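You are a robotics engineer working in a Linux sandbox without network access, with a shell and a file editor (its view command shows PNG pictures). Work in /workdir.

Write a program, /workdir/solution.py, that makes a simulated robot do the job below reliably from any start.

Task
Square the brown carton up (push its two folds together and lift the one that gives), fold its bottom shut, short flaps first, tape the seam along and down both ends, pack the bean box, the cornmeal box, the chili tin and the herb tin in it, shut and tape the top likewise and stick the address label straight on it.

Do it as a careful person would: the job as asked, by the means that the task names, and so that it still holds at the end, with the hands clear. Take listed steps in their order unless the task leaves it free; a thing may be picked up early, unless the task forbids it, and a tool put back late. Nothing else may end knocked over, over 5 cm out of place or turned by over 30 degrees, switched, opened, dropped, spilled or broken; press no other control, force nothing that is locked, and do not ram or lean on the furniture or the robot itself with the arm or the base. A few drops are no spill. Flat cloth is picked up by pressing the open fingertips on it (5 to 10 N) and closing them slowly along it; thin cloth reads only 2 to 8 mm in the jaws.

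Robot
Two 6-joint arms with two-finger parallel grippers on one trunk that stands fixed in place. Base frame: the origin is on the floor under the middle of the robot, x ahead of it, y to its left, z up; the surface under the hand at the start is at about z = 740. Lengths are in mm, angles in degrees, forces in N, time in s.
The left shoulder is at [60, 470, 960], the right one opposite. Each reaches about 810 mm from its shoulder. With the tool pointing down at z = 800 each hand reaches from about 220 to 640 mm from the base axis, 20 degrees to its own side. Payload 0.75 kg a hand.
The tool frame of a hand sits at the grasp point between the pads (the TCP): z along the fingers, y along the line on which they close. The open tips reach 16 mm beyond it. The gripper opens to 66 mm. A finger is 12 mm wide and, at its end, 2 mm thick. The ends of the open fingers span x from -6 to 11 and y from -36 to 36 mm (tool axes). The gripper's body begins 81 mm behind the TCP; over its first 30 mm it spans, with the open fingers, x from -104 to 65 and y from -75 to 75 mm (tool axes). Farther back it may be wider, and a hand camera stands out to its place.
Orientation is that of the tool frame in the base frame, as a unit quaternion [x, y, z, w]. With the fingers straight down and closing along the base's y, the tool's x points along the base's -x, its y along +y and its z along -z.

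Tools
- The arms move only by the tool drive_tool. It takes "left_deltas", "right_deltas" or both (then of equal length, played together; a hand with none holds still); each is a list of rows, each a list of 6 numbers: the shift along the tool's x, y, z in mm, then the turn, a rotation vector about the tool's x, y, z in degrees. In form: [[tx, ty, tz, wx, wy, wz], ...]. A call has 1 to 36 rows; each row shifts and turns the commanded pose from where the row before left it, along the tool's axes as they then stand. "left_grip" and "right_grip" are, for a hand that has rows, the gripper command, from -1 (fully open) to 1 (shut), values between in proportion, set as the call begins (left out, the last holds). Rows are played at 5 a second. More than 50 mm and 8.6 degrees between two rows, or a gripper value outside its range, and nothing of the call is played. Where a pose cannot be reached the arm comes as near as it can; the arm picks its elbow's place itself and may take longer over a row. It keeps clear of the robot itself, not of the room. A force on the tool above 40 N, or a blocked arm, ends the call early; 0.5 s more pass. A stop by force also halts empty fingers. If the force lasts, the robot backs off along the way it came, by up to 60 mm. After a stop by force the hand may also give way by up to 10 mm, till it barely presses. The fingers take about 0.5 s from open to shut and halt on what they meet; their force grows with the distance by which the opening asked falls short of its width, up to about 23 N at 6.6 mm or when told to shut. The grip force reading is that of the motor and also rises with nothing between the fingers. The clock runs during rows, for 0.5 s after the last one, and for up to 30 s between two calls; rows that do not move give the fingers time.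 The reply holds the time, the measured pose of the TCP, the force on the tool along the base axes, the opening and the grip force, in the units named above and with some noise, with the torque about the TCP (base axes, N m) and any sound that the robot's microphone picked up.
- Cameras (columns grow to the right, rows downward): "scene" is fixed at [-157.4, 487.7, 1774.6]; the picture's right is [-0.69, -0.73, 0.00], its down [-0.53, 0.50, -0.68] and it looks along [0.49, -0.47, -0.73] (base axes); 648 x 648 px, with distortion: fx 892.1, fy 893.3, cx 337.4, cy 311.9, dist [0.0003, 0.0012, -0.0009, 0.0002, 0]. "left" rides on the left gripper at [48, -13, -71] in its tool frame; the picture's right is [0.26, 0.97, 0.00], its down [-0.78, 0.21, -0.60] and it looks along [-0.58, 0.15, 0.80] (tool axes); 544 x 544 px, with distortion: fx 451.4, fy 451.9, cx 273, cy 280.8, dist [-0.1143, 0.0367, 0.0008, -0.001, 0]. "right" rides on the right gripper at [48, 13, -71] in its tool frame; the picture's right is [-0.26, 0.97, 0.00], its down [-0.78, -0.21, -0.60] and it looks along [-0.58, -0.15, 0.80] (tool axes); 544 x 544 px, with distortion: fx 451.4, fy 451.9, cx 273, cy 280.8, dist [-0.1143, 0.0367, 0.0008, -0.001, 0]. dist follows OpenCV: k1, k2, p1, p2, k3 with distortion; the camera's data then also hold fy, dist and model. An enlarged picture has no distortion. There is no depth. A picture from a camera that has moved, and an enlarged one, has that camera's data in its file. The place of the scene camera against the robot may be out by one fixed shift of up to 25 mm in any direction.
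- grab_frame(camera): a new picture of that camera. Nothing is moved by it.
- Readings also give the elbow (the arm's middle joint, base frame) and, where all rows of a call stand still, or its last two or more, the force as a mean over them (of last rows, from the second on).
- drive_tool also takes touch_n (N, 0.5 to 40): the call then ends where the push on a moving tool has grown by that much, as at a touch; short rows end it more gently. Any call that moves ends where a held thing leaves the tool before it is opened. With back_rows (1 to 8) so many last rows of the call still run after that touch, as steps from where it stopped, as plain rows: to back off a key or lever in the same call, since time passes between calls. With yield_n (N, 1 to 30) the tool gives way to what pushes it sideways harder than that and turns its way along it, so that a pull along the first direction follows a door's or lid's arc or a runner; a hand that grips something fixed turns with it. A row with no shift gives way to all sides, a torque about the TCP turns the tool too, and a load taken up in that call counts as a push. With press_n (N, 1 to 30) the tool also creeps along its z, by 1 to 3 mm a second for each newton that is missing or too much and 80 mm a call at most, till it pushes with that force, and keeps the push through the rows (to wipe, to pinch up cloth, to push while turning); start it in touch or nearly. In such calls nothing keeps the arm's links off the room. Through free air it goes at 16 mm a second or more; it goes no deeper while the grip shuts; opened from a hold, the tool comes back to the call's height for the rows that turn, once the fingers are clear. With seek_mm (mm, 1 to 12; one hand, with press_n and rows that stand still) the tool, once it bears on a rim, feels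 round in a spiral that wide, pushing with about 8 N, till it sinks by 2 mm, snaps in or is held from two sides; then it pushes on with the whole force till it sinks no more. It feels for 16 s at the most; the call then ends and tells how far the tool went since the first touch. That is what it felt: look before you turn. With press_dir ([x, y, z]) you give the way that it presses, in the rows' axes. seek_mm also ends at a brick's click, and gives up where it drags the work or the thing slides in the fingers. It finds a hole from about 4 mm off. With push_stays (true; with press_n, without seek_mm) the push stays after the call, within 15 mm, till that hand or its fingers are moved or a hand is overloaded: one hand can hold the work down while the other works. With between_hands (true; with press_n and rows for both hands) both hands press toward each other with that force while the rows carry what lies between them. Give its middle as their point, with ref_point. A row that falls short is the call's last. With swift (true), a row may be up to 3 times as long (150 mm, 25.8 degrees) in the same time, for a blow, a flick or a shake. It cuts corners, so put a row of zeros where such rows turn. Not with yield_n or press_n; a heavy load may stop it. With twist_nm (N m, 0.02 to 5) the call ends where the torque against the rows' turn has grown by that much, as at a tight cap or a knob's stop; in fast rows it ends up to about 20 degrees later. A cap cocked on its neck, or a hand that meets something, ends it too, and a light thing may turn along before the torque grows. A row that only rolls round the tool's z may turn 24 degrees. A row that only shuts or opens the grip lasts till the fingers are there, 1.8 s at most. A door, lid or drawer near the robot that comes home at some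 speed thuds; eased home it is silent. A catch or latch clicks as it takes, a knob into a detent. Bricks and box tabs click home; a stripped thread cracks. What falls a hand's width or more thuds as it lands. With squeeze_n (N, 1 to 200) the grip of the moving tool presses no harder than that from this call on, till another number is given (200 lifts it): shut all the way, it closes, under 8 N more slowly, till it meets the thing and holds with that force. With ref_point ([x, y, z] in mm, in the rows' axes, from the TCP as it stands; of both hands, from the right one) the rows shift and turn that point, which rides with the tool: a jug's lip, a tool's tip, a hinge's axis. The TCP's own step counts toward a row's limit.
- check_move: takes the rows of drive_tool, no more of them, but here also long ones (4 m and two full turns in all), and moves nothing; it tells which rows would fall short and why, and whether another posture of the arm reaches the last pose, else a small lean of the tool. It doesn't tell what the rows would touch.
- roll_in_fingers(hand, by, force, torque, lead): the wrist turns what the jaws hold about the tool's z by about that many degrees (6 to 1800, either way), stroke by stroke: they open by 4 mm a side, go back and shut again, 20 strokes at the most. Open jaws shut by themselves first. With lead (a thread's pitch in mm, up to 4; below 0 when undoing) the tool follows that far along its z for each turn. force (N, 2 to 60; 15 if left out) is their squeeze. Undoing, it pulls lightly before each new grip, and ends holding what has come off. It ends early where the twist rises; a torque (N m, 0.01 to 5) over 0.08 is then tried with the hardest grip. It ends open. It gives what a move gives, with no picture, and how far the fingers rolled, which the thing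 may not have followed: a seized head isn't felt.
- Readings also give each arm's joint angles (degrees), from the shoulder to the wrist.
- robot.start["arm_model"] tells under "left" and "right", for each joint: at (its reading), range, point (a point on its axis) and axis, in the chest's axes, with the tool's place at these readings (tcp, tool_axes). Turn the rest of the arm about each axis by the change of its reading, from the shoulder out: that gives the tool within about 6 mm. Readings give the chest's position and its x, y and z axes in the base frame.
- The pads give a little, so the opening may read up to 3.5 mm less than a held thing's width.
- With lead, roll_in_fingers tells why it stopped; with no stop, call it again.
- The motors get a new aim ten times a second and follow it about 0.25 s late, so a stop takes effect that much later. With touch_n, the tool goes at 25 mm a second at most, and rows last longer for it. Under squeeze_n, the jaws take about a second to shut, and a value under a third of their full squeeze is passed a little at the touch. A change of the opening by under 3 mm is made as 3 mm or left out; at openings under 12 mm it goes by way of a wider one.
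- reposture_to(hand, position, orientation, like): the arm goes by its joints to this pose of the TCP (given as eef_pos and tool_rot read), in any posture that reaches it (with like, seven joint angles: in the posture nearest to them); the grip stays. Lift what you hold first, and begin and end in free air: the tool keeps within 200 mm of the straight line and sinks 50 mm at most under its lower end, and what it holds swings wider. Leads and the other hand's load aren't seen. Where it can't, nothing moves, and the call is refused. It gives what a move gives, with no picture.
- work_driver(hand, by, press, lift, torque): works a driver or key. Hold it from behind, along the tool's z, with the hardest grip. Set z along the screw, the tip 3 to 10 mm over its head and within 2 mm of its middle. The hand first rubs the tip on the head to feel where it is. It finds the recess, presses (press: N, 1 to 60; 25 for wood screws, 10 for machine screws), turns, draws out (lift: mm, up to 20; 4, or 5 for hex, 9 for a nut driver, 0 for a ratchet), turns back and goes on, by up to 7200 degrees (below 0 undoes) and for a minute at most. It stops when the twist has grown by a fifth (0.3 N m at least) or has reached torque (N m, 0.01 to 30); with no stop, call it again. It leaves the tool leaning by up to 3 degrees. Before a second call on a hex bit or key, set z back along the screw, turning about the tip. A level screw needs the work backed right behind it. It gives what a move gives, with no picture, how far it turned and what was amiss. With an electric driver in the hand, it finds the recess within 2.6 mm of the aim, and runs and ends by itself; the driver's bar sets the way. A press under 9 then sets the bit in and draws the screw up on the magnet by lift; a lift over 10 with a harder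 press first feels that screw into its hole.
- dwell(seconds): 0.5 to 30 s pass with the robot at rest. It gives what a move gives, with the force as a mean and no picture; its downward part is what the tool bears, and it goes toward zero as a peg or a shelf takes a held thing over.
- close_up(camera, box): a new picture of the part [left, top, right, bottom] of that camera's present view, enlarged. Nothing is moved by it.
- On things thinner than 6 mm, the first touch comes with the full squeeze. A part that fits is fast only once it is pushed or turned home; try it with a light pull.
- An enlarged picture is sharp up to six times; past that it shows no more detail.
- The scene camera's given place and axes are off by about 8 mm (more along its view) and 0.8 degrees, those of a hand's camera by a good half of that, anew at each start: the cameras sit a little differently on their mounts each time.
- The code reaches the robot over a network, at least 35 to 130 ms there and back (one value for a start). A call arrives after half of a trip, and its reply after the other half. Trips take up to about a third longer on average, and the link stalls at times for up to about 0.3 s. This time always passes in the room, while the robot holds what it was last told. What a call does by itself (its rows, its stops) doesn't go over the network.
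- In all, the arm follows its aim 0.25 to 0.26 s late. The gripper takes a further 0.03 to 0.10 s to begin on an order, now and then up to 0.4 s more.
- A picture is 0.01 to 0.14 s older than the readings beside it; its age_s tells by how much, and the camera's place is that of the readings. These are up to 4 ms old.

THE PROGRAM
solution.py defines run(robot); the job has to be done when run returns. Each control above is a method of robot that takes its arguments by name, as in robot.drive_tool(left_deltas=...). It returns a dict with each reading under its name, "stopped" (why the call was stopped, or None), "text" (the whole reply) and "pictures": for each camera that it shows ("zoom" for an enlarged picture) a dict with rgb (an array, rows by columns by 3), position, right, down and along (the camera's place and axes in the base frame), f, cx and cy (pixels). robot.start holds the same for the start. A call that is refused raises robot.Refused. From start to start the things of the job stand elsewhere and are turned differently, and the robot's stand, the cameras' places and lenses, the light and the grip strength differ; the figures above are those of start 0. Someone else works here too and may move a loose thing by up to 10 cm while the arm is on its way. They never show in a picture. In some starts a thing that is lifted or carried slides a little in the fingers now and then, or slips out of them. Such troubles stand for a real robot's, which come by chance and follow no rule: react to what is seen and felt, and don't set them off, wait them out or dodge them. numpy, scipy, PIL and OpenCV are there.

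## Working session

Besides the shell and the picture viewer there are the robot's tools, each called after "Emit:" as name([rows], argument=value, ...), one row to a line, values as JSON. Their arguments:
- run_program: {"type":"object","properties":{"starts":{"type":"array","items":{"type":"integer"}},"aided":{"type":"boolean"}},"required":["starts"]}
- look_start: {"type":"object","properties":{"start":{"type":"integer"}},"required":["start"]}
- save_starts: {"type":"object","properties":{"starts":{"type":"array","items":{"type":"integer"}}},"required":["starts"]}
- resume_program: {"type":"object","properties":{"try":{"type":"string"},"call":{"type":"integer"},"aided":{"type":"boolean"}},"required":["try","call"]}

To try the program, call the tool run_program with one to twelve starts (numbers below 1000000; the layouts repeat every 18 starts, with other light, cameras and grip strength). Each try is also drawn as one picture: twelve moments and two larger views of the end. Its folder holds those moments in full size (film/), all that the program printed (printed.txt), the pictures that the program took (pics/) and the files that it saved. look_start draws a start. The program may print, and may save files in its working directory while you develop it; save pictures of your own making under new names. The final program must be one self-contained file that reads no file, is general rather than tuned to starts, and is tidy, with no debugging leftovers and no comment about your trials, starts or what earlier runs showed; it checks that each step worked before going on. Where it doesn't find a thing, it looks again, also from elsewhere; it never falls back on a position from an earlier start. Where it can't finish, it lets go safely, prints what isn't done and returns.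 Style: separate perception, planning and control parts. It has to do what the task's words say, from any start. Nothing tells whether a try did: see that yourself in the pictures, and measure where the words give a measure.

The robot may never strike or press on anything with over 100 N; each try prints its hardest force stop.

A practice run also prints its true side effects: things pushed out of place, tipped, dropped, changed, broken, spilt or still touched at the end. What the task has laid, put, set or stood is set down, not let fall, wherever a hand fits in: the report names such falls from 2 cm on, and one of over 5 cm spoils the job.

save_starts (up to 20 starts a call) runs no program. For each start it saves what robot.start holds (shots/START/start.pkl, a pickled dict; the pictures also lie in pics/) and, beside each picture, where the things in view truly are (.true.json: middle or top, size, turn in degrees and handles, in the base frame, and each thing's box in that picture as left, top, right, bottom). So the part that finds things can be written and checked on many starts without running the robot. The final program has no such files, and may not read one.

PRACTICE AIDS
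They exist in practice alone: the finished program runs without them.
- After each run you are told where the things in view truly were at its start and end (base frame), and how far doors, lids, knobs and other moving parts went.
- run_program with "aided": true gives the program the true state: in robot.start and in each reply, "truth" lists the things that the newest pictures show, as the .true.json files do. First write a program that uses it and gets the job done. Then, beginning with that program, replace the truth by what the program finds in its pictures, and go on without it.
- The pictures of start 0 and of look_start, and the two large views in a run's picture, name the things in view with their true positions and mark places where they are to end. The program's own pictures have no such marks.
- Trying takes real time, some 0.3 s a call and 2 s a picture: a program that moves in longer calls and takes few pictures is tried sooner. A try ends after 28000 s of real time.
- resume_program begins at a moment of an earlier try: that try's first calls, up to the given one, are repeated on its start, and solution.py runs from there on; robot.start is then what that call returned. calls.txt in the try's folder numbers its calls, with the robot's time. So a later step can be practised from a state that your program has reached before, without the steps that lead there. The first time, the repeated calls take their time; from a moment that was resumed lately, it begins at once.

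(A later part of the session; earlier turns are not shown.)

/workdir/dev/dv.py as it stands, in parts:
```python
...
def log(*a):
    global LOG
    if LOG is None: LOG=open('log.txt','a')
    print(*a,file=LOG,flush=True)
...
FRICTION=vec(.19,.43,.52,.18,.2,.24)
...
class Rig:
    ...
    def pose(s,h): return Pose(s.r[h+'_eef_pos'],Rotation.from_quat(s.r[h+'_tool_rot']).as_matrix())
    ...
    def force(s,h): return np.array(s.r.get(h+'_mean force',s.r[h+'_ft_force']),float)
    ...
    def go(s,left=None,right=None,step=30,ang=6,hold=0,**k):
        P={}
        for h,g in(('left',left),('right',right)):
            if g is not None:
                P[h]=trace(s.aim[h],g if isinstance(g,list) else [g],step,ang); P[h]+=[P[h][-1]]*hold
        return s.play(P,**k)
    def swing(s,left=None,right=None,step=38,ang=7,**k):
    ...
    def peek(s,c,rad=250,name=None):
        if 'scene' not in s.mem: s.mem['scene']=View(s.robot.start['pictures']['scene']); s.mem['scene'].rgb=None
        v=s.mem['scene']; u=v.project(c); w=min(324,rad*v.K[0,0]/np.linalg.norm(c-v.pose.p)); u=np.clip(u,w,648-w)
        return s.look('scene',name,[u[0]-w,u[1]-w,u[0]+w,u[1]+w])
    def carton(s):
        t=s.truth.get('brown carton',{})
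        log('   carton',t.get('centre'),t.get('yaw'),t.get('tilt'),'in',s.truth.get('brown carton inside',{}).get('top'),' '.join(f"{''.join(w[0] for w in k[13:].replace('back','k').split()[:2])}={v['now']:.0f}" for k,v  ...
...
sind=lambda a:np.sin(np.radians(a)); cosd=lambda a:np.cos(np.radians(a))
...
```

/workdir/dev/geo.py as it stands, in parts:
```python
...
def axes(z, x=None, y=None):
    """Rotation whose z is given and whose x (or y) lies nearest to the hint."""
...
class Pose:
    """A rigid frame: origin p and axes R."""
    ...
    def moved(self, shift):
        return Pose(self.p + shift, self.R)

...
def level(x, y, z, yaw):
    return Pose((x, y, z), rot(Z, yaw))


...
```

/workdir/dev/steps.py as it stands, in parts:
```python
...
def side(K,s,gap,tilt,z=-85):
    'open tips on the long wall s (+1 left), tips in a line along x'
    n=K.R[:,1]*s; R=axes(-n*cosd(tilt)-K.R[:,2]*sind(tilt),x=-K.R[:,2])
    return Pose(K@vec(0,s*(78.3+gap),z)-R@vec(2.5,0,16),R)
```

```bash
cd /workdir; N=80 W=170 ./last 4 350
```

```text
/workdir/runs/059_start11
#218 l [361.  43. 973.] e [-0.2  0.2 -2.4] [ 0. -0. -0.] F [ 1. -1.  2.] M [0.01, 0.0, 0.01] op 66.1 q [  42   13  113   97   34 -118]
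#218 r [ 408. -255.  970.] e [-0.7  1.5 -5. ] [ 0.  1. -0.] F [-3. -0.  0.] M [-0.08, 0.01, -0.01] op 65.8 q [   5   15  111   68   78 -124]
#219 l [370.  15. 846.] e [3.7 2.1 0.7] [ 0. -0.  0.] F [-2.  3.  2.] M [0.05, 0.0, 0.03] op 66.1 q [  44   34  109  122   39 -147]
#219 r [ 400. -224.  843.] e [-3.6  3.2 -2.6] [ 0.  1. -0.] F [-3. -1.  2.] M [0.02, 0.03, 0.07] op 65.8 q [  10   33  114   77   69 -143]
   carton [373.0, -31.0, 866.0] -171.0 90 in [385.0, -107.0, 911.0] kb=90 kw=90 fb=90 ft=6 lb=90 lt=1 lw=90 rb=90 rt=-1 rw=90
#221 l [373.  -7. 845.] e [ 3.9  1.1 -0.9] [ 0. -0.  0.] F [-3.  3.  1.] M [-0.07, -0.05, -0.03] op 66.1 q [  46   36  105  122   36 -145]
#221 r [ 400. -203.  841.] e [-0.4  2.6 -4.5] [ 0.  1. -1.] F [-2. -1.  1.] M [0.01, -0.01, 0.07] op 65.8 q [  13   33  113   79   67 -143]
#222 l [376. -11. 841.] e [ 5.8  5.6 -4.2] [ 1. -0.  1.] F [-4.  8.  2.] M [-0.04, -0.01, -0.04] op 66.1 q [  46   37  103  121   35 -144]
#222 r [ 403. -201.  841.] e [ 3.4 -3.  -4.7] [ 0.  1. -1.] F [-2. -5.  1.] M [0.01, -0.05, 0.01] op 65.8 q [  13   33  113   80   66 -143]
#223 l [378. -12. 838.] e [ 7.2  8.7 -8. ] [ 1. -0.  1.] F [-5. 12.  2.] M [-0.05, 0.0, -0.31] op 66.1 q [  46   37  103  121   35 -143]
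#223 r [ 406. -201.  840.] e [ 7.6 -7.1 -5.5] [-0.  0. -2.] F [-2. -9.  1.] M [0.0, -0.05, 0.28] op 65.8 q [  13   33  113   80   65 -143]
#224 l [380. -12. 835.] e [  8.6  11.9 -10.9] [ 2. -0.  1.] F [-5. 16.  2.] M [-0.02, -0.01, -0.42] op 66.1 q [  46   38  102  121   34 -143]
#224 r [ 409. -202.  839.] e [ 10.8 -12.1  -6.3] [-0.  0. -3.] F [ -1. -12.   2.] M [-0.04, 0.02, 0.39] op 65.8 q [  13   34  113   81   65 -143]
   carton [373.0, -30.0, 866.0] -170.0 90 in [386.0, -105.0, 911.0] kb=90 kw=90 fb=90 ft=6 lb=90 lt=1 lw=90 rb=90 rt=-1 rw=90
#226 l [391. -12. 938.] e [14.2 10.2 -3.6] [ 1. -1.  2.] F [-3. 10.  3.] M [0.24, -0.12, 0.22] op 66.1 q [ 40  32  96 103  51 -86]
#226 r [ 412. -200.  939.] e [ 9.1 -9.7 -2.7] [ 0.  0. -2.] F [-2. -7.  2.] M [-0.19, -0.17, -0.15] op 65.5 q [ 11  30 101  75  86 -89]
   carton [378.0, -25.0, 866.0] -176.0 90 in [382.0, -101.0, 911.0] kb=90 kw=90 fb=90 ft=5 lb=90 lt=1 lw=90 rb=90 rt=-1 rw=90
#228 l [397.  -9. 936.] e [22.6 12.4  0. ] [ 0. -0.  2.] F [4. 3. 2.] M [0.07, -0.13, -0.05] op 65.5 q [ 43  35 105 138  59 -65]
#228 r [ 412. -201.  934.] e [11.1 -9.1 -2.5] [ 1.  0. -3.] F [ 4. -4.  1.] M [-0.13, -0.12, 0.04] op 65.1 q [ 10  33 112  94  88 -56]
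   carton [365.0, -26.0, 866.0] -178.0 90 in [368.0, -103.0, 911.0] kb=90 kw=90 fb=90 ft=5 lb=90 lt=1 lw=90 rb=90 rt=-1 rw=90
#230 l [386.  -8. 924.] e [ 16.5  14.4 -14.7] [2. 0. 2.] F [-0.  8. -4.] M [0.13, -0.1, -0.21] op 65.8 q [ 50  27 110 153  34 -25]
#230 r [ 404. -202.  930.] e [ 7.7 -9.6 -8.9] [ 0.  1. -2.] F [ 1. -7. -3.] M [-0.06, -0.06, 0.22] op 65.8 q [ 12  20 124  97  68  -6]
   carton [335.0, -31.0, 869.0] -177.0 88 in [341.0, -106.0, 916.0] kb=90 kw=90 fb=90 ft=5 lb=90 lt=1 lw=90 rb=90 rt=-1 rw=90
#232 l [389.  -4. 871.] e [17.4 18.3 -9.6] [ 2. -0.  2.] F [-4. 16.  1.] M [0.04, -0.03, -0.36] op 65.8 q [ 45  32 103 115  32  43]
#232 r [ 427. -198.  923.] e [28.8 -6.6 41.9] [ 6. -6. -3.] F [ -4. -14.  34.] M [0.51, -1.16, 0.68] op 66.1 q [ 12  24 111  82  69  39]
   carton [349.0, -28.0, 877.0] -176.0 90 in [359.0, -105.0, 921.0] kb=90 kw=90 fb=90 ft=8 lb=90 lt=1 lw=90 rb=90 rt=-1 rw=90
#234 l [390.  -3. 865.] e [17.9 19.2 18.7] [2. 0. 2.] F [ 1. -0. -2.] M [-0.05, -0.04, -0.09] op 66.1 q [ 45  33 103 115  33  43]
#234 r [ 429. -198.  923.] e [30.3 -6.5 77.4] [ 6. -7. -3.] F [-1. -1.  3.] M [0.09, -0.19, 0.11] op 65.8 q [ 12  25 111  82  69  38]
    {'stopped': 'stopped in row 3 (right hand): the force on the tool passed its limit at 40 N (the read
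   carton [350.0, -28.0, 877.0] -176.0 90 in [360.0, -104.0, 922.0] kb=90 kw=90 fb=90 ft=8 lb=90 lt=1 lw=90 rb=90 rt=-1 rw=90
#236 l [365.  15. 847.] e [-0.6 -0.5  1.1] [0. 0. 0.] F [ 1. -0. -0.] M [-0.03, -0.03, -0.07] op 66.1 q [ 45  33 110 123  39  32]
#236 r [ 435. -215.  921.] e [30.2 14.7 75.2] [ 8. -9. -3.] F [1. 0. 2.] M [0.07, -0.15, 0.02] op 65.8 q [  9  25 111  82  71  34]
    {'stopped': 'stopped in row 9 (right hand): the force on the tool passed its limit at 42 N (the read
   carton [355.0, -42.0, 891.0] -176.0 94 in [367.0, -121.0, 930.0] kb=90 kw=90 fb=90 ft=6 lb=90 lt=1 lw=90 rb=90 rt=-1 rw=90
```

View /workdir/pics/a.jpg

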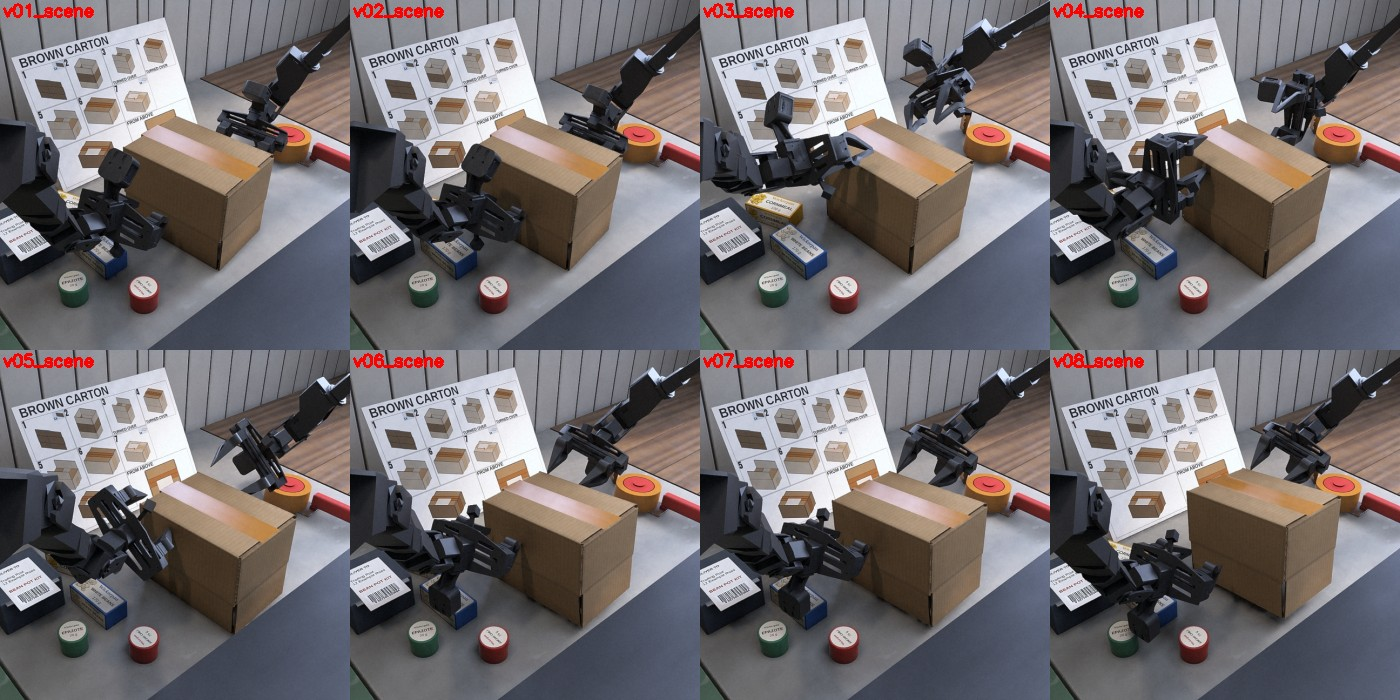

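```bash
cd /workdir; cat > dev/exp.py <<'E'
from steps import *
def run(robot):
    g=Rig(robot,('059_start11',225)); c=vec(390,-110,850)
    C=g.mem['C']=level(385,-107,916.5,9)
    def ang(r=230): g.peek(c,r); g.carton()
    both=lambda K,gap,t:dict(left=side(K,1,gap,t).moved(Z*5),right=side(K,-1,gap,t).moved(Z*5))
    for up in(8,16,24,32,48):
        g.go(**both(C.moved(Z*up),-8,25),step=2,hold=2); ang()
E
```

```text
(no output)
```

Emit:
resume_program(try="059_start11", call=225, aided=true)

```text
start 11: the program ran to its end; ended at 482 s after 10 calls; force stops 0; side effects: parcel is still touched; parcel back is still touched; picture: runs/060_start11/film.png
truly, at the start (base frame, mm): brown carton middle [372.0, -107.0, 742.0], turned -90.0 degrees; bean box middle [430.0, 91.0, 760.0], turned -176.0 degrees; brown carton inside top [327.0, -107.0, 818.0], turned -90.0 degrees; cornmeal box middle [554.0, 62.0, 760.0], turned -156.0 degrees; chili tin middle [297.0, 93.0, 760.0], turned 0.0 degrees; herb tin middle [383.0, 175.0, 760.0], turned -113.0 degrees; address label middle [502.0, 193.0, 815.0], turned -90.0 degrees; label feeder middle [528.0, 193.0, 777.0], turned -90.0 degrees; brown carton left bottom flap middle [287.0, -72.0, 748.0], turned to 0.0 degrees (shut 90.0, open 0.0); brown carton left wall middle [372.0, -72.0, 748.0], turned to 2.0 degrees (shut 90.0, open 0.0); brown carton front bottom flap middle [283.0, -107.0, 742.0], turned to 0.0 degrees (shut 90.0, open 0.0); brown carton back wall middle [372.0, -257.0, 751.0], turned to 178.0 degrees (shut 90.0, open 0.0); brown carton back bottom flap middle [283.0, -257.0, 751.0], turned to 0.0 degrees (shut 90.0, open 0.0); brown carton left top flap middle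 [457.0, -72.0, 748.0], turned to 0.0 degrees (shut 90.0, open 0.0); brown carton front top flap middle [461.0, -107.0, 742.0], turned to 0.0 degrees (shut 90.0, open 0.0); wooden tray middle [347.0, 440.0, 752.0], turned -90.0 degrees
truly, at the end (base frame, mm): brown carton middle [373.0, -30.0, 866.0], turned -170.0 degrees; bean box middle [430.0, 91.0, 760.0], turned -176.0 degrees; brown carton inside top [386.0, -106.0, 911.0], turned -170.0 degrees; cornmeal box middle [554.0, 62.0, 760.0], turned -156.0 degrees; chili tin middle [297.0, 93.0, 760.0], turned 0.0 degrees; herb tin middle [383.0, 175.0, 760.0], turned -113.0 degrees; address label middle [502.0, 193.0, 815.0], turned -90.0 degrees; brown carton back wall middle [399.0, -182.0, 866.0], turned to 90.1 degrees (shut 90.0, open 0.0); brown carton back bottom flap middle [393.0, -144.0, 917.0], turned to 90.3 degrees (shut 90.0, open 0.0); brown carton front bottom flap middle [380.0, -68.0, 917.0], turned to 90.3 degrees (shut 90.0, open 0.0); brown carton front top flap middle [374.0, -34.0, 778.0], turned to 5.2 degrees (shut 90.0, open 0.0); brown carton back top flap middle [399.0, -182.0, 778.0], turned to -0.2 degrees (shut 90.0, open 0.0); brown carton right bottom flap middle [314.0, -118.0, 913.0], turned to 90.0 degrees (shut 90.0, open 0.0); brown carton left wall middle [497.0, -87.0, 866.0], turned to 89.9 degrees (shut 90.0, open 0.0); brown carton right wall middle [276.0, -125.0, 866.0], turned to 89.9 degrees (shut 90.0, open 0.0); brown carton right top flap middle [276.0, -125.0, 781.0], turned to -0.9 degrees (shut 90.0, open 0.0)
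truly, parts that move: brown carton left bottom flap turns from 90 (shut) to 0 (open) degrees: 0 at the start, 0 to 90 on the way, 90 at the end; brown carton left wall turns from 90 (shut) to 0 (open) degrees: 2 at the start, 2 to 89.9 on the way, 89.9 at the end; brown carton front bottom flap turns from 90 (shut) to 0 (open) degrees: 0 at the start, 0 to 90.4 on the way, 90.3 at the end; brown carton back wall turns from 90 (shut) to 0 (open) degrees: 178 at the start, 90.1 to 178 on the way, 90.1 at the end; brown carton back bottom flap turns from 90 (shut) to 0 (open) degrees: 0 at the start, 0 to 90.3 on the way, 90.3 at the end; brown carton left top flap turns from 90 (shut) to 0 (open) degrees: 0 at the start, 0 to 1.4 on the way, 1.4 at the end; brown carton front top flap turns from 90 (shut) to 0 (open) degrees: 0 at the start, 0 to 6 on the way, 5.2 at the end; brown carton right bottom flap turns from 90 (shut) to 0 (open) degrees: 90.4 at the start, 90 to 90.4 on the way, 90 at the end
```

```bash
cd /workdir; N=80 W=170 ./last 3 450
```

```text
/workdir/runs/060_start11
#226 l [382. -12. 837.] e [  9.8  12.2 -16.5] [3. 0. 1.] F [-1.  9. -3.] M [-0.03, -0.01, -0.41] op 66.1 q [  46   37  102  119   33 -141]
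#226 r [ 409. -202.  846.] e [ 11.  -12.1  -7.8] [-0.  0. -2.] F [  3. -10.  -3.] M [-0.09, -0.06, 0.13] op 65.8 q [  13   33  113   80   65 -142]
   carton [373.0, -30.0, 866.0] -170.0 90 in [386.0, -105.0, 911.0] kb=90 kw=90 fb=90 ft=6 lb=90 lt=1 lw=90 rb=90 rt=-1 rw=90
#228 l [382. -13. 846.] e [ 10.2  11.7 -15.9] [ 2. -0.  1.] F [ 0.  9. -4.] M [-0.03, -0.03, -0.44] op 66.1 q [  46   36  102  118   33 -140]
#228 r [ 410. -202.  854.] e [ 12.2 -12.6  -7.9] [-0. -0. -2.] F [  5. -10.  -3.] M [-0.08, -0.06, 0.21] op 65.8 q [  13   31  113   80   65 -141]
   carton [373.0, -30.0, 866.0] -170.0 90 in [387.0, -106.0, 911.0] kb=90 kw=90 fb=90 ft=5 lb=90 lt=1 lw=90 rb=90 rt=-1 rw=90
#230 l [381. -13. 855.] e [  9.5  11.2 -14.4] [2. 0. 1.] F [ 0.  8. -3.] M [-0.04, -0.01, -0.32] op 66.1 q [  46   35  102  116   33 -137]
#230 r [ 410. -202.  862.] e [ 11.6 -12.5  -7.5] [ 0. -0. -3.] F [ 5. -9. -3.] M [-0.11, -0.12, 0.15] op 65.8 q [  13   30  113   79   66 -140]
   carton [373.0, -30.0, 866.0] -170.0 90 in [387.0, -106.0, 911.0] kb=90 kw=90 fb=90 ft=5 lb=90 lt=1 lw=90 rb=90 rt=-1 rw=90
#232 l [382. -13. 862.] e [  9.8  11.3 -15. ] [2. 0. 1.] F [ 1.  8. -3.] M [-0.04, 0.02, -0.41] op 66.1 q [  46   34  102  115   32 -136]
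#232 r [ 409. -202.  869.] e [ 11.1 -12.7  -8.7] [ 0.  0. -2.] F [ 5. -9. -3.] M [-0.08, -0.07, 0.09] op 65.8 q [  13   29  113   79   66 -139]
   carton [373.0, -30.0, 866.0] -170.0 90 in [387.0, -106.0, 911.0] kb=90 kw=90 fb=90 ft=5 lb=90 lt=1 lw=90 rb=90 rt=-1 rw=90
#234 l [381. -13. 877.] e [  9.3  11.3 -16.6] [3. 0. 1.] F [-2.  9. -3.] M [0.0, 0.0, -0.34] op 66.1 q [  46   32  102  111   31 -131]
#234 r [ 409. -202.  886.] e [ 10.6 -12.5  -7.2] [ 0.  0. -2.] F [ 4. -8. -3.] M [-0.04, -0.05, 0.14] op 65.8 q [  13   26  113   78   67 -136]
   carton [373.0, -30.0, 866.0] -170.0 90 in [386.0, -106.0, 911.0] kb=90 kw=90 fb=90 ft=5 lb=90 lt=1 lw=90 rb=90 rt=-1 rw=90
```

View /workdir/pics/a.jpg

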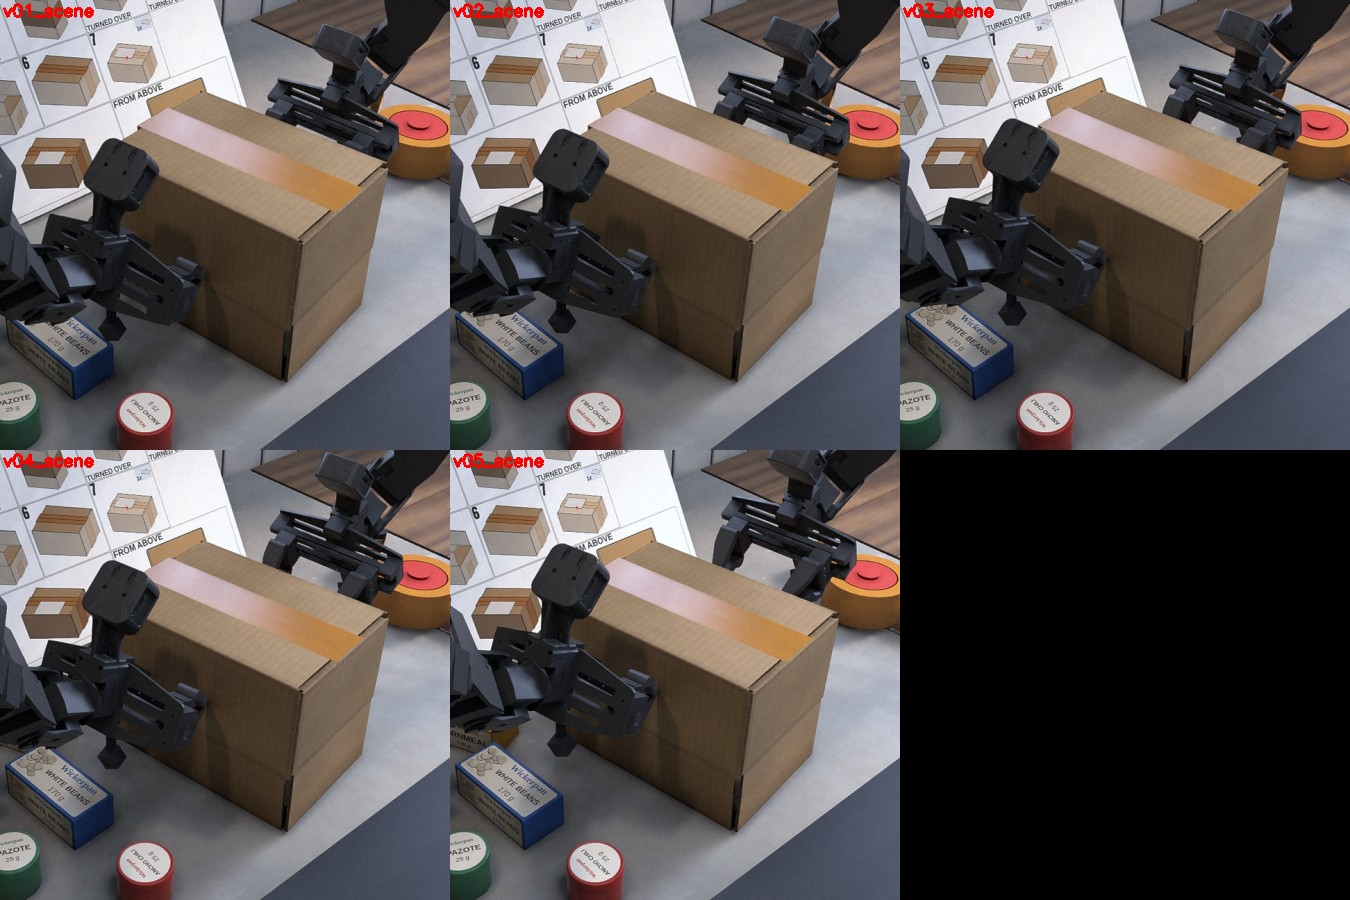

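```bash
cd /workdir; cat > dev/exp.py <<'E'
from steps import *
def run(robot):
    g=Rig(robot,('059_start11',220)); c=vec(390,-110,850)
    C=g.mem['C']=level(385,-107,916.5,9)
    def ang(r=200): g.peek(c,r); g.carton()
    both=lambda K,gap,t,z=-70:dict(left=side(K,1,gap,t,z).moved(Z*5),right=side(K,-1,gap,t,z).moved(Z*5))
    for name,grip,t,gap in(('open25 fast',-1,25,-8),('shut25',1,25,-8),('shut3',1,3,-8),('open3',-1,3,-8),('open3 hard',-1,3,-22)):
        log(name); g.quiet=True
        g.go(**both(C,20,t,-60),grip={'left':grip,'right':grip},hold=3); g.quiet=False
        g.go(**both(C,gap,t,-60),step=5,hold=2)
        g.go(**both(C.moved(Z*35),gap,t,-60),step=20); ang()
        g.quiet=True; g.go(**both(C,gap,t,-60),step=10); g.go(**both(C,20,t,-60),step=10)
E
```

```text
(no output)
```

Emit:
resume_program(try="059_start11", call=220, aided=true)

```text
start 11: the program ran to its end; ended at 504 s after 30 calls; force stops 0; side effects: none; picture: runs/061_start11/film.png
truly, at the start (base frame, mm): brown carton middle [372.0, -107.0, 742.0], turned -90.0 degrees; bean box middle [430.0, 91.0, 760.0], turned -176.0 degrees; brown carton inside top [327.0, -107.0, 818.0], turned -90.0 degrees; cornmeal box middle [554.0, 62.0, 760.0], turned -156.0 degrees; chili tin middle [297.0, 93.0, 760.0], turned 0.0 degrees; herb tin middle [383.0, 175.0, 760.0], turned -113.0 degrees; address label middle [502.0, 193.0, 815.0], turned -90.0 degrees; label feeder middle [528.0, 193.0, 777.0], turned -90.0 degrees; brown carton left bottom flap middle [287.0, -72.0, 748.0], turned to 0.0 degrees (shut 90.0, open 0.0); brown carton left wall middle [372.0, -72.0, 748.0], turned to 2.0 degrees (shut 90.0, open 0.0); brown carton front bottom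 flap middle [283.0, -107.0, 742.0], turned to 0.0 degrees (shut 90.0, open 0.0); brown carton back wall middle [372.0, -257.0, 751.0], turned to 178.0 degrees (shut 90.0, open 0.0); brown carton back bottom flap middle [283.0, -257.0, 751.0], turned to 0.0 degrees (shut 90.0, open 0.0); brown carton left top flap middle [457.0, -72.0, 748.0], turned to 0.0 degrees (shut 90.0, open 0.0); brown carton front top flap middle [461.0, -107.0, 742.0], turned to 0.0 degrees (shut 90.0, open 0.0); wooden tray middle [347.0, 440.0, 752.0], turned -90.0 degrees
truly, at the end (base frame, mm): brown carton middle [393.0, -25.0, 866.0], turned -174.0 degrees; bean box middle [430.0, 91.0, 760.0], turned -176.0 degrees; brown carton inside top [400.0, -102.0, 911.0], turned -174.0 degrees; cornmeal box middle [554.0, 62.0, 760.0], turned -156.0 degrees; chili tin middle [297.0, 93.0, 760.0], turned 0.0 degrees; herb tin middle [383.0, 175.0, 760.0], turned -113.0 degrees; address label middle [502.0, 193.0, 815.0], turned -90.0 degrees; brown carton back wall middle [408.0, -178.0, 866.0], turned to 90.2 degrees (shut 90.0, open 0.0); brown carton back top flap middle [408.0, -178.0, 778.0], turned to 0.6 degrees (shut 90.0, open 0.0); brown carton back bottom flap middle [404.0, -140.0, 917.0], turned to 90.3 degrees (shut 90.0, open 0.0); brown carton front bottom flap middle [396.0, -63.0, 917.0], turned to 90.3 degrees (shut 90.0, open 0.0); brown carton front top flap middle [393.0, -29.0, 778.0], turned to 5.9 degrees (shut 90.0, open 0.0); brown carton right bottom flap middle [327.0, -109.0, 913.0], turned to 90.0 degrees (shut 90.0, open 0.0); brown carton right wall middle [289.0, -113.0, 866.0], turned to 89.8 degrees (shut 90.0, open 0.0); brown carton right top flap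 middle [288.0, -113.0, 781.0], turned to -0.9 degrees (shut 90.0, open 0.0); brown carton left wall middle [512.0, -91.0, 866.0], turned to 89.8 degrees (shut 90.0, open 0.0)
truly, parts that move: brown carton left bottom flap turns from 90 (shut) to 0 (open) degrees: 0 at the start, 0 to 90.4 on the way, 90 at the end; brown carton left wall turns from 90 (shut) to 0 (open) degrees: 2 at the start, 2 to 89.9 on the way, 89.8 at the end; brown carton front bottom flap turns from 90 (shut) to 0 (open) degrees: 0 at the start, 0 to 90.4 on the way, 90.3 at the end; brown carton back wall turns from 90 (shut) to 0 (open) degrees: 178 at the start, 90.1 to 178 on the way, 90.2 at the end; brown carton back bottom flap turns from 90 (shut) to 0 (open) degrees: 0 at the start, 0 to 90.3 on the way, 90.3 at the end; brown carton left top flap turns from 90 (shut) to 0 (open) degrees: 0 at the start, 0 to 1.4 on the way, 1.4 at the end; brown carton front top flap turns from 90 (shut) to 0 (open) degrees: 0 at the start, 0 to 8.1 on the way, 5.9 at the end; brown carton right bottom flap turns from 90 (shut) to 0 (open) degrees: 90.4 at the start, 90 to 90.4 on the way, 90 at the end
```

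```bash
cd /workdir; N=80 W=130 ./last 3 450
```

```text
/workdir/runs/061_start11
open25 fast
#222 l [381. -13. 861.] e [ 8.7 11.3 -9.2] [ 2. -0.  1.] F [-5. 14.  1.] M [-0.04, -0.02, -0.46] op 66.1 q [  46   34  102  116   
#222 r [ 408. -203.  863.] e [  9.5 -12.9  -7.5] [-0.  1. -2.] F [  0. -12.  -1.] M [-0.02, -0.01, 0.41] op 65.8 q [  13   30  113
#223 l [380. -14. 890.] e [  8.4  10.4 -15.7] [ 2. -0.  1.] F [-2. 10. -2.] M [0.0, 0.0, -0.41] op 66.1 q [  46   30  102  109   3
#223 r [ 409. -202.  897.] e [ 10.6 -12.5  -8.5] [-0.  0. -2.] F [  1. -10.  -3.] M [-0.08, -0.1, 0.12] op 65.8 q [  13   25  113 
   carton [374.0, -30.0, 866.0] -170.0 90 in [387.0, -106.0, 911.0] kb=90 kw=90 fb=90 ft=6 lb=90 lt=1 lw=90 rb=90 rt=-1 rw=90
shut25
#228 l [386. -12. 864.] e [13.7 12.6 -6.8] [ 2. -0.  2.] F [-4. 13.  2.] M [-0.05, 0.02, -0.03] op 0.0 q [  46   34  102  116   32
#228 r [ 406. -200.  863.] e [  7.7 -10.5  -7.5] [-0.  1. -2.] F [ -2. -11.   1.] M [-0.05, -0.04, 0.13] op 0.0 q [  13   30  113 
#229 l [387. -11. 892.] e [ 14.7  13.  -13.8] [2. 0. 2.] F [-1.  9. -3.] M [0.01, 0.02, 0.01] op 0.0 q [  46   30  102  110   30 -
#229 r [ 405. -199.  896.] e [ 7.2 -9.6 -9.9] [ 0.  1. -2.] F [ -2. -10.  -2.] M [-0.1, -0.06, -0.05] op 0.0 q [  13   25  113   7
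   carton [387.0, -26.0, 866.0] -177.0 90 in [392.0, -102.0, 911.0] kb=90 kw=90 fb=90 ft=5 lb=90 lt=1 lw=90 rb=90 rt=-1 rw=90
shut3
#234 l [389. -12. 865.] e [17.9 10.2 -0. ] [1. 0. 2.] F [-4. 14.  5.] M [-0.1, -0.04, -0.02] op 0.0 q [  44   44  104  139   61 -1
#234 r [ 406. -201.  861.] e [ 7.8 -8.9 -3.5] [ 1.  0. -2.] F [ -4. -12.   3.] M [0.07, -0.02, 0.11] op 0.0 q [  10   42  111   92
#235 l [388. -11. 890.] e [16.  11.3 -9.7] [1. 0. 2.] F [ 2.  4. -3.] M [-0.07, -0.03, 0.0] op 0.0 q [  44   39  106  138   58 -15
#235 r [ 403. -200.  890.] e [ 4.5 -7.9 -9.8] [ 0.  1. -2.] F [ 4. -5. -4.] M [0.04, -0.04, -0.02] op 0.0 q [  11   37  113   91  
   carton [404.0, -25.0, 891.0] 178.0 89 in [402.0, -101.0, 938.0] kb=90 kw=90 fb=90 ft=5 lb=90 lt=1 lw=90 rb=90 rt=-1 rw=90
open3
#240 l [374. -19. 865.] e [2.3 2.8 0.5] [ 0. -0. -0.] F [-9. 17.  6.] M [-0.15, 0.05, -0.61] op 66.1 q [  45   44  104  138   61 -
#240 r [ 420. -209.  862.] e [ 21.  -16.8  -2.7] [ 1. -0. -5.] F [  2. -13.   0.] M [0.09, 0.01, 0.0] op 66.1 q [   9   42  111   
#241 l [372. -19. 887.] e [ -0.    2.6 -12.8] [ 2.  0. -0.] F [-1.  5. -4.] M [-0.07, 0.02, -0.33] op 66.1 q [  46   39  106  137 
#241 r [ 417. -209.  892.] e [ 18.9 -17.2  -7.6] [ 1.  1. -5.] F [ 8. -9. -4.] M [0.02, -0.04, -0.2] op 66.1 q [   9   37  112   9
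   carton [400.0, -33.0, 887.0] -173.0 86 in [409.0, -106.0, 937.0] kb=90 kw=90 fb=90 ft=3 lb=90 lt=1 lw=90 rb=90 rt=-1 rw=90
open3 hard
#246 l [399. -18. 865.] e [24.9 18.2 -0.2] [0. 0. 3.] F [-11.  32.  10.] M [-0.27, 0.14, -1.08] op 66.1 q [  44   45  101  139   6
#246 r [ 426. -212.  861.] e [ 29.3 -33.7  -3.4] [ 1.  0. -6.] F [  1. -28.   4.] M [0.1, -0.11, 0.75] op 66.1 q [   8   42  111  
#247 l [399. -16. 882.] e [ 25.4  19.7 -17.7] [2. 1. 3.] F [-1. 16. -3.] M [-0.1, 0.05, -0.63] op 66.1 q [  44   41  103  138   56
#247 r [ 426. -211.  889.] e [ 29.2 -32.9 -10.4] [ 0.  1. -7.] F [  7. -18.  -5.] M [-0.19, -0.13, 0.11] op 66.1 q [   9   37  112
   carton [418.0, -34.0, 883.0] -175.0 86 in [425.0, -107.0, 933.0] kb=90 kw=90 fb=90 ft=4 lb=90 lt=1 lw=90 rb=90 rt=-1 rw=90
```

View /workdir/pics/a.jpg

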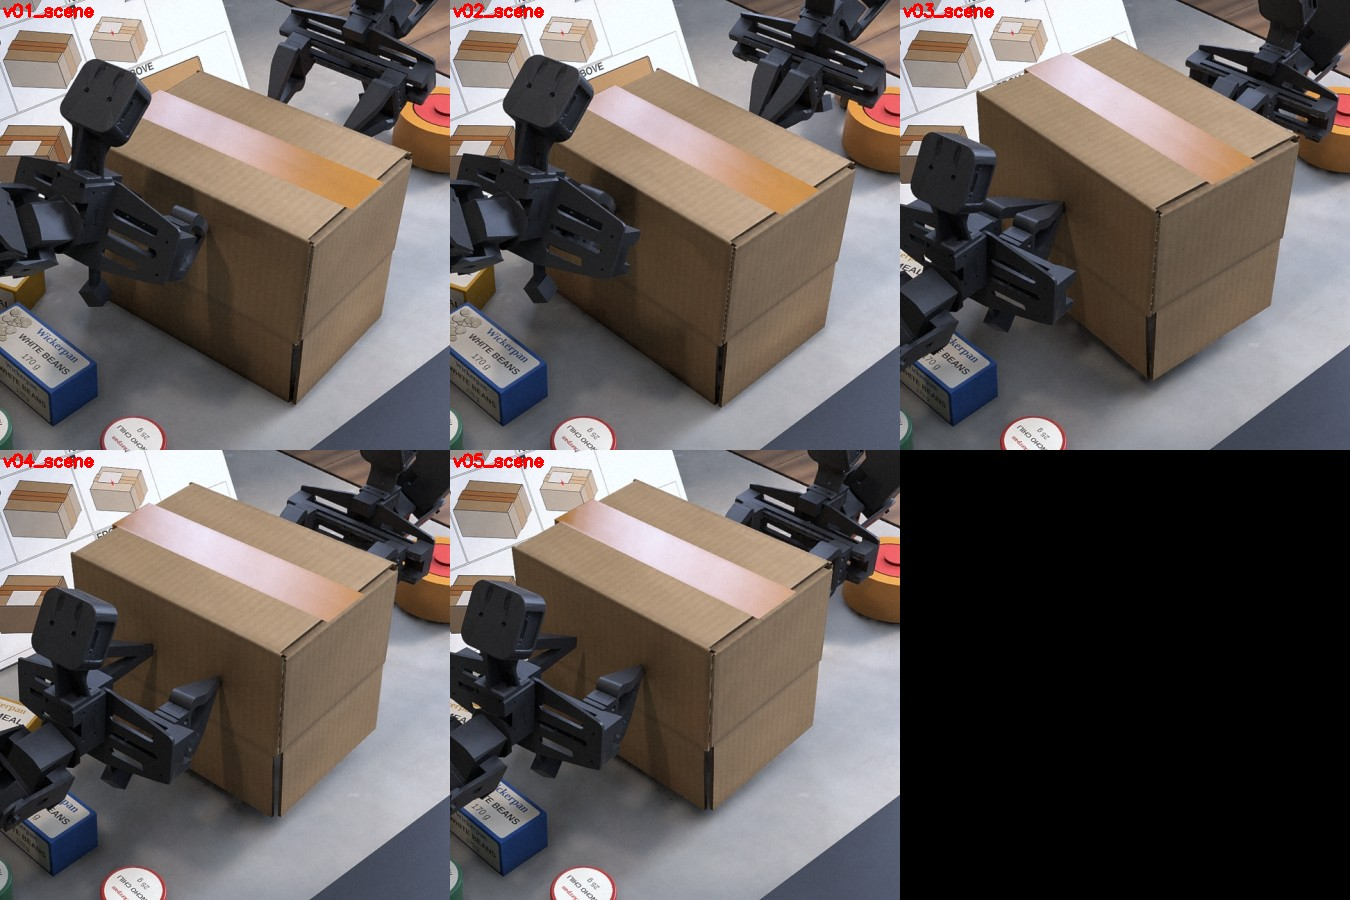

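```bash
cd /workdir; cat >> dev/steps.py <<'E'
def side2(K,s,gap,tilt,roll,yaw=0,z=-60):
    'closed tips on the long wall s; tool leans down by tilt, roll 0 = camera down, +90 = camera toward carton +x'
    n=K.R[:,1]*s; u=K.R[:,2]; zz=rot(u,yaw*s)@(-n*cosd(tilt)-u*sind(tilt)); R=axes(zz,x=-u*cosd(roll)+rot(u,yaw*s)@K.R[:,0]*sind(roll))
    return Pose(K@vec(0,s*(78.3+gap),z)-R@vec(2.5,0,16),R)
E
cat > dev/exp.py <<'E'
from steps import *
def run(robot):
    g=Rig(robot,('059_start11',220)); c=vec(390,-110,850)
    C=level(385,-107,916.5,9)
    def both(K,gap,t,r,y): return dict(left=side2(K,1,gap,t,r,y).moved(Z*5-X*8),right=side2(K,-1,gap,t,r,y).moved(Z*5-X*5))
    for t,r,y in((10,0,0),(17,0,0),(25,-90,0),(25,-90,10),(25,-90,-10),(25,-135,0),(25,-180,0),(25,-45,0)):
        log(t,r,y); g.quiet=True
        g.go(**both(C,25,t,r,y),grip={'left':1,'right':1},hold=3)
        g.go(**both(C,-6,t,r,y),step=5,hold=2); F=g.force('left'),g.force('right'); z0=[g.pose(h).p[2] for h in HANDS]
        g.go(**both(C.moved(Z*35),-6,t,r,y),step=20); g.peek(c,200); g.carton(); log(F,[round(g.pose(h).p[2]-z) for h,z in zip(HANDS,z0)])
        g.go(**both(C,-6,t,r,y),step=10); g.go(**both(C,25,t,r,y),step=10)
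E
```

```text
(no output)
```

Emit:
resume_program(try="059_start11", call=220, aided=true)

```text
start 11: the program ran to its end; ended at 538 s after 48 calls; force stops 0; side effects: none; picture: runs/062_start11/film.png
truly, at the start (base frame, mm): brown carton middle [372.0, -107.0, 742.0], turned -90.0 degrees; bean box middle [430.0, 91.0, 760.0], turned -176.0 degrees; brown carton inside top [327.0, -107.0, 818.0], turned -90.0 degrees; cornmeal box middle [554.0, 62.0, 760.0], turned -156.0 degrees; chili tin middle [297.0, 93.0, 760.0], turned 0.0 degrees; herb tin middle [383.0, 175.0, 760.0], turned -113.0 degrees; address label middle [502.0, 193.0, 815.0], turned -90.0 degrees; label feeder middle [528.0, 193.0, 777.0], turned -90.0 degrees; brown carton left bottom flap middle [287.0, -72.0, 748.0], turned to 0.0 degrees (shut 90.0, open 0.0); brown carton left wall middle [372.0, -72.0, 748.0], turned to 2.0 degrees (shut 90.0, open 0.0); brown carton front bottom flap middle [283.0, -107.0, 742.0], turned to 0.0 degrees (shut 90.0, open 0.0); brown carton back wall middle [372.0, -257.0, 751.0], turned to 178.0 degrees (shut 90.0, open 0.0); brown carton back bottom flap middle [283.0, -257.0, 751.0], turned to 0.0 degrees (shut 90.0, open 0.0); brown carton left top flap middle [457.0, -72.0, 748.0], turned to 0.0 degrees (shut 90.0, open 0.0); brown carton front top flap middle [461.0, -107.0, 742.0], turned to 0.0 degrees (shut 90.0, open 0.0); wooden tray middle [347.0, 440.0, 752.0], turned -90.0 degrees
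truly, at the end (base frame, mm): brown carton middle [402.0, -24.0, 866.0], turned -178.0 degrees; bean box middle [430.0, 91.0, 760.0], turned -176.0 degrees; brown carton inside top [404.0, -100.0, 911.0], turned -178.0 degrees; cornmeal box middle [554.0, 62.0, 760.0], turned -156.0 degrees; chili tin middle [297.0, 93.0, 760.0], turned 0.0 degrees; herb tin middle [383.0, 175.0, 760.0], turned -113.0 degrees; address label middle [502.0, 193.0, 815.0], turned -90.0 degrees; brown carton back wall middle [407.0, -177.0, 866.0], turned to 90.1 degrees (shut 90.0, open 0.0); brown carton back top flap middle [407.0, -177.0, 778.0], turned to -0.0 degrees (shut 90.0, open 0.0); brown carton back bottom flap middle [406.0, -139.0, 917.0], turned to 90.2 degrees (shut 90.0, open 0.0); brown carton front bottom flap middle [403.0, -62.0, 917.0], turned to 90.2 degrees (shut 90.0, open 0.0); brown carton front top flap middle [402.0, -27.0, 778.0], turned to 4.9 degrees (shut 90.0, open 0.0); brown carton right bottom flap middle [331.0, -103.0, 913.0], turned to 89.9 degrees (shut 90.0, open 0.0); brown carton right wall middle [293.0, -105.0, 866.0], turned to 89.9 degrees (shut 90.0, open 0.0); brown carton right top flap middle [292.0, -105.0, 781.0], turned to -0.9 degrees (shut 90.0, open 0.0); brown carton left wall middle [516.0, -97.0, 866.0], turned to 89.9 degrees (shut 90.0, open 0.0)
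truly, parts that move: brown carton left bottom flap turns from 90 (shut) to 0 (open) degrees: 0 at the start, 0 to 90.4 on the way, 90 at the end; brown carton left wall turns from 90 (shut) to 0 (open) degrees: 2 at the start, 2 to 89.9 on the way, 89.9 at the end; brown carton front bottom flap turns from 90 (shut) to 0 (open) degrees: 0 at the start, 0 to 90.4 on the way, 90.2 at the end; brown carton back wall turns from 90 (shut) to 0 (open) degrees: 178 at the start, 90.1 to 178 on the way, 90.1 at the end; brown carton back bottom flap turns from 90 (shut) to 0 (open) degrees: 0 at the start, 0 to 90.3 on the way, 90.2 at the end; brown carton left top flap turns from 90 (shut) to 0 (open) degrees: 0 at the start, 0 to 1.4 on the way, 1.4 at the end; brown carton front top flap turns from 90 (shut) to 0 (open) degrees: 0 at the start, 0 to 6.5 on the way, 4.9 at the end; brown carton right bottom flap turns from 90 (shut) to 0 (open) degrees: 90.4 at the start, 89.9 to 90.4 on the way, 89.9 at the end
```

```bash
cd /workdir; N=80 W=130 ./last 4 350
```

```text
/workdir/runs/062_start11
10 0 0
   carton [382.0, -25.0, 888.0] -172.0 86 in [393.0, -98.0, 938.0] kb=90 kw=90 fb=90 ft=5 lb=90 lw=90 rb=90 rt=-1 rw=90
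(array([-4.1, 12.7,  4.2]), array([ -3.7, -11.1,   3.8])) [22, 32]
17 0 0
   carton [409.0, -25.0, 890.0] -178.0 89 in [423.0, -101.0, 934.0] kb=90 kw=90 fb=90 ft=5 lb=90 lt=1 lw=90 rb=90 rt=-1 rw=90
(array([-4.9, 14.4,  5.8]), array([ -1.9, -11.6,   1.4])) [25, 31]
25 -90 0
   carton [391.0, -25.0, 866.0] -172.0 90 in [402.0, -101.0, 911.0] kb=90 kw=90 fb=90 ft=5 lb=90 lt=1 lw=90 rb=90 rt=-1 rw=90
(array([-4.5, 11.5,  1.4]), array([-1.4, -8.4, -0.2])) [31, 33]
25 -90 10
   carton [396.0, -25.0, 866.0] -175.0 90 in [403.0, -101.0, 911.0] kb=90 kw=90 fb=90 ft=5 lb=90 lt=1 lw=90 rb=90 rt=-1 rw=90
(array([-3.6, 12.1,  1.5]), array([-1.6, -9.2,  0.1])) [29, 34]
25 -90 -10
   carton [401.0, -26.0, 867.0] -177.0 90 in [405.0, -102.0, 911.0] kb=90 kw=90 fb=90 ft=5 lb=90 lt=1 lw=90 rb=90 rt=-1 rw=90
(array([-3.3, 10.8,  1.7]), array([-3.1, -8.8,  1.4])) [29, 31]
25 -135 0
   carton [401.0, -25.0, 866.0] -177.0 90 in [405.0, -101.0, 911.0] kb=90 kw=90 fb=90 ft=5 lb=90 lt=1 lw=90 rb=90 rt=-1 rw=90
(array([-3.4, 11.9,  1.6]), array([-1.1, -9.4, -0.8])) [29, 35]
25 -180 0
   carton [402.0, -25.0, 866.0] -178.0 90 in [405.0, -102.0, 911.0] kb=90 kw=90 fb=90 ft=5 lb=90 lt=1 lw=90 rb=90 rt=-1 rw=90
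(array([-3.8, 12.4,  1.2]), array([ -2.2, -10.2,   1. ])) [29, 33]
25 -45 0
   carton [402.0, -24.0, 866.0] -178.0 90 in [405.0, -101.0, 911.0] kb=90 kw=90 fb=90 ft=5 lb=90 lt=1 lw=90 rb=90 rt=-1 rw=90
(array([-3.7, 12.1,  1.3]), array([-2.8, -9.5,  0.6])) [29, 32]
```

```bash
cd /workdir
cat > dev/exp.py <<'E'
from steps import *
def run(robot):
    g=Rig(robot,('058_start11',217)); c=vec(390,-110,880)
    C=level(385,-107,916.5,9)
    def ang(r=330): g.peek(c,r); g.carton()
    def both(K,gap,r,t=12): return dict(left=side2(K,1,gap,t,r,0,-88).moved(Z*8-X*8),right=side2(K,-1,gap,t,r,0,-88).moved(Z*8-X*5))
    for r in(-90,0,90): log([ik(h,T) for h,T in both(C,0,r).items()])
    g.swing(**both(C.moved(Z*130),60,-90),grip={'left':1,'right':1})
    g.go(**both(C,20,-90)); g.go(**both(C,-8,-90),step=5,hold=2); ang()
    P={h:[] for h in HANDS}
    g.go(**both(C.moved(Z*60),-8,-90),step=15); ang()
    for i in range(0,31):
        a=6*i; up=np.interp(a,[0,30,150,180],[60,110,110,60])
        for h,T in both(C.moved(Z*up),-8,-90+a).items(): P[h].append(T)
    for k in range(0,31,8):
        g.go(**{h:P[h][k:k+8] for h in HANDS},ang=7); ang()
    g.go(**both(C.moved(-Z*4),-8,90),step=6,hold=2); ang()
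    g.go(**both(C,30,90),step=10); ang()
E
```

```text
(no output)
```

Emit:
resume_program(try="058_start11", call=217, aided=true)

```text
start 11: the program crashed; ended at 473 s after 10 calls; force stops 0; side effects: parcel is still touched; parcel back is still touched; picture: runs/063_start11/film.png
truly, at the start (base frame, mm): brown carton middle [372.0, -107.0, 742.0], turned -90.0 degrees; bean box middle [430.0, 91.0, 760.0], turned -176.0 degrees; brown carton inside top [327.0, -107.0, 818.0], turned -90.0 degrees; cornmeal box middle [554.0, 62.0, 760.0], turned -156.0 degrees; chili tin middle [297.0, 93.0, 760.0], turned 0.0 degrees; herb tin middle [383.0, 175.0, 760.0], turned -113.0 degrees; address label middle [502.0, 193.0, 815.0], turned -90.0 degrees; label feeder middle [528.0, 193.0, 777.0], turned -90.0 degrees; brown carton left bottom flap middle [287.0, -72.0, 748.0], turned to 0.0 degrees (shut 90.0, open 0.0); brown carton left wall middle [372.0, -72.0, 748.0], turned to 2.0 degrees (shut 90.0, open 0.0); brown carton front bottom flap middle [283.0, -107.0, 742.0], turned to 0.0 degrees (shut 90.0, open 0.0); brown carton back wall middle [372.0, -257.0, 751.0], turned to 178.0 degrees (shut 90.0, open 0.0); brown carton back bottom flap middle [283.0, -257.0, 751.0], turned to 0.0 degrees (shut 90.0, open 0.0); brown carton left top flap middle [457.0, -72.0, 748.0], turned to 0.0 degrees (shut 90.0, open 0.0); brown carton front top flap middle [461.0, -107.0, 742.0], turned to 0.0 degrees (shut 90.0, open 0.0); wooden tray middle [347.0, 440.0, 752.0], turned -90.0 degrees
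truly, at the end (base frame, mm): brown carton middle [363.0, -25.0, 934.0], turned -103.0 degrees; bean box middle [430.0, 91.0, 760.0], turned -176.0 degrees; brown carton inside top [315.0, -99.0, 940.0], turned -103.0 degrees; cornmeal box middle [554.0, 62.0, 760.0], turned -156.0 degrees; chili tin middle [297.0, 93.0, 760.0], turned 0.0 degrees; herb tin middle [383.0, 175.0, 760.0], turned -113.0 degrees; address label middle [502.0, 193.0, 815.0], turned -90.0 degrees; brown carton back wall middle [356.0, -178.0, 945.0], turned to 90.1 degrees (shut 90.0, open 0.0); brown carton back top flap middle [445.0, -182.0, 944.0], turned to 0.2 degrees (shut 90.0, open 0.0); brown carton front top flap middle [451.0, -32.0, 933.0], turned to 5.1 degrees (shut 90.0, open 0.0); brown carton front bottom flap middle [311.0, -60.0, 938.0], turned to 90.3 degrees (shut 90.0, open 0.0); brown carton back bottom flap middle [307.0, -137.0, 943.0], turned to 90.3 degrees (shut 90.0, open 0.0); brown carton left bottom flap middle [314.0, -94.0, 1014.0], turned to 90.0 degrees (shut 90.0, open 0.0); brown carton left wall middle [361.0, -93.0, 1051.0], turned to 89.9 degrees (shut 90.0, open 0.0); brown carton left top flap middle [446.0, -97.0, 1049.0], turned to 1.4 degrees (shut 90.0, open 0.0); label feeder middle [528.0, 193.0, 777.0], turned -90.0 degrees
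truly, parts that move: brown carton left bottom flap turns from 90 (shut) to 0 (open) degrees: 0 at the start, 0 to 90.1 on the way, 90 at the end; brown carton left wall turns from 90 (shut) to 0 (open) degrees: 2 at the start, 2 to 89.9 on the way, 89.9 at the end; brown carton front bottom flap turns from 90 (shut) to 0 (open) degrees: 0 at the start, 0 to 90.4 on the way, 90.3 at the end; brown carton back wall turns from 90 (shut) to 0 (open) degrees: 178 at the start, 90.1 to 178 on the way, 90.1 at the end; brown carton back bottom flap turns from 90 (shut) to 0 (open) degrees: 0 at the start, 0 to 90.3 on the way, 90.3 at the end; brown carton left top flap turns from 90 (shut) to 0 (open) degrees: 0 at the start, 0 to 1.4 on the way, 1.4 at the end; brown carton front top flap turns from 90 (shut) to 0 (open) degrees: 0 at the start, 0 to 6 on the way, 5.1 at the end; brown carton right bottom flap turns from 90 (shut) to 0 (open) degrees: 90.4 at the start, 90 to 90.4 on the way, 90 at the end
Traceback (most recent call last):
  File "solution.py", line 6, in run
    exp.run(robot)
    ~~~~~~~^^^^^^^
  File "/workdir/dev/exp.py", line 16, in run
    g.go(**{h:P[h][k:k+8] for h in HANDS},ang=7); ang()
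    ~~~~^^^^^^^^^^^^^^^^^^^^^^^^^^^^^^^^^^^^^^^^
  File "/workdir/dev/dv.py", line 95, in go
    return s.play(P,**k)
           ~~~~~~^^^^^^^
  File "/workdir/dev/dv.py", line 62, in play
    log('UNREACHABLE',h,i,n,g.p,q,ik(h,g)); raise RuntimeError('unreachable')
                                            ^^^^^^^^^^^^^^^^^^^^^^^^^^^^^^^^^
RuntimeError: unreachable
```

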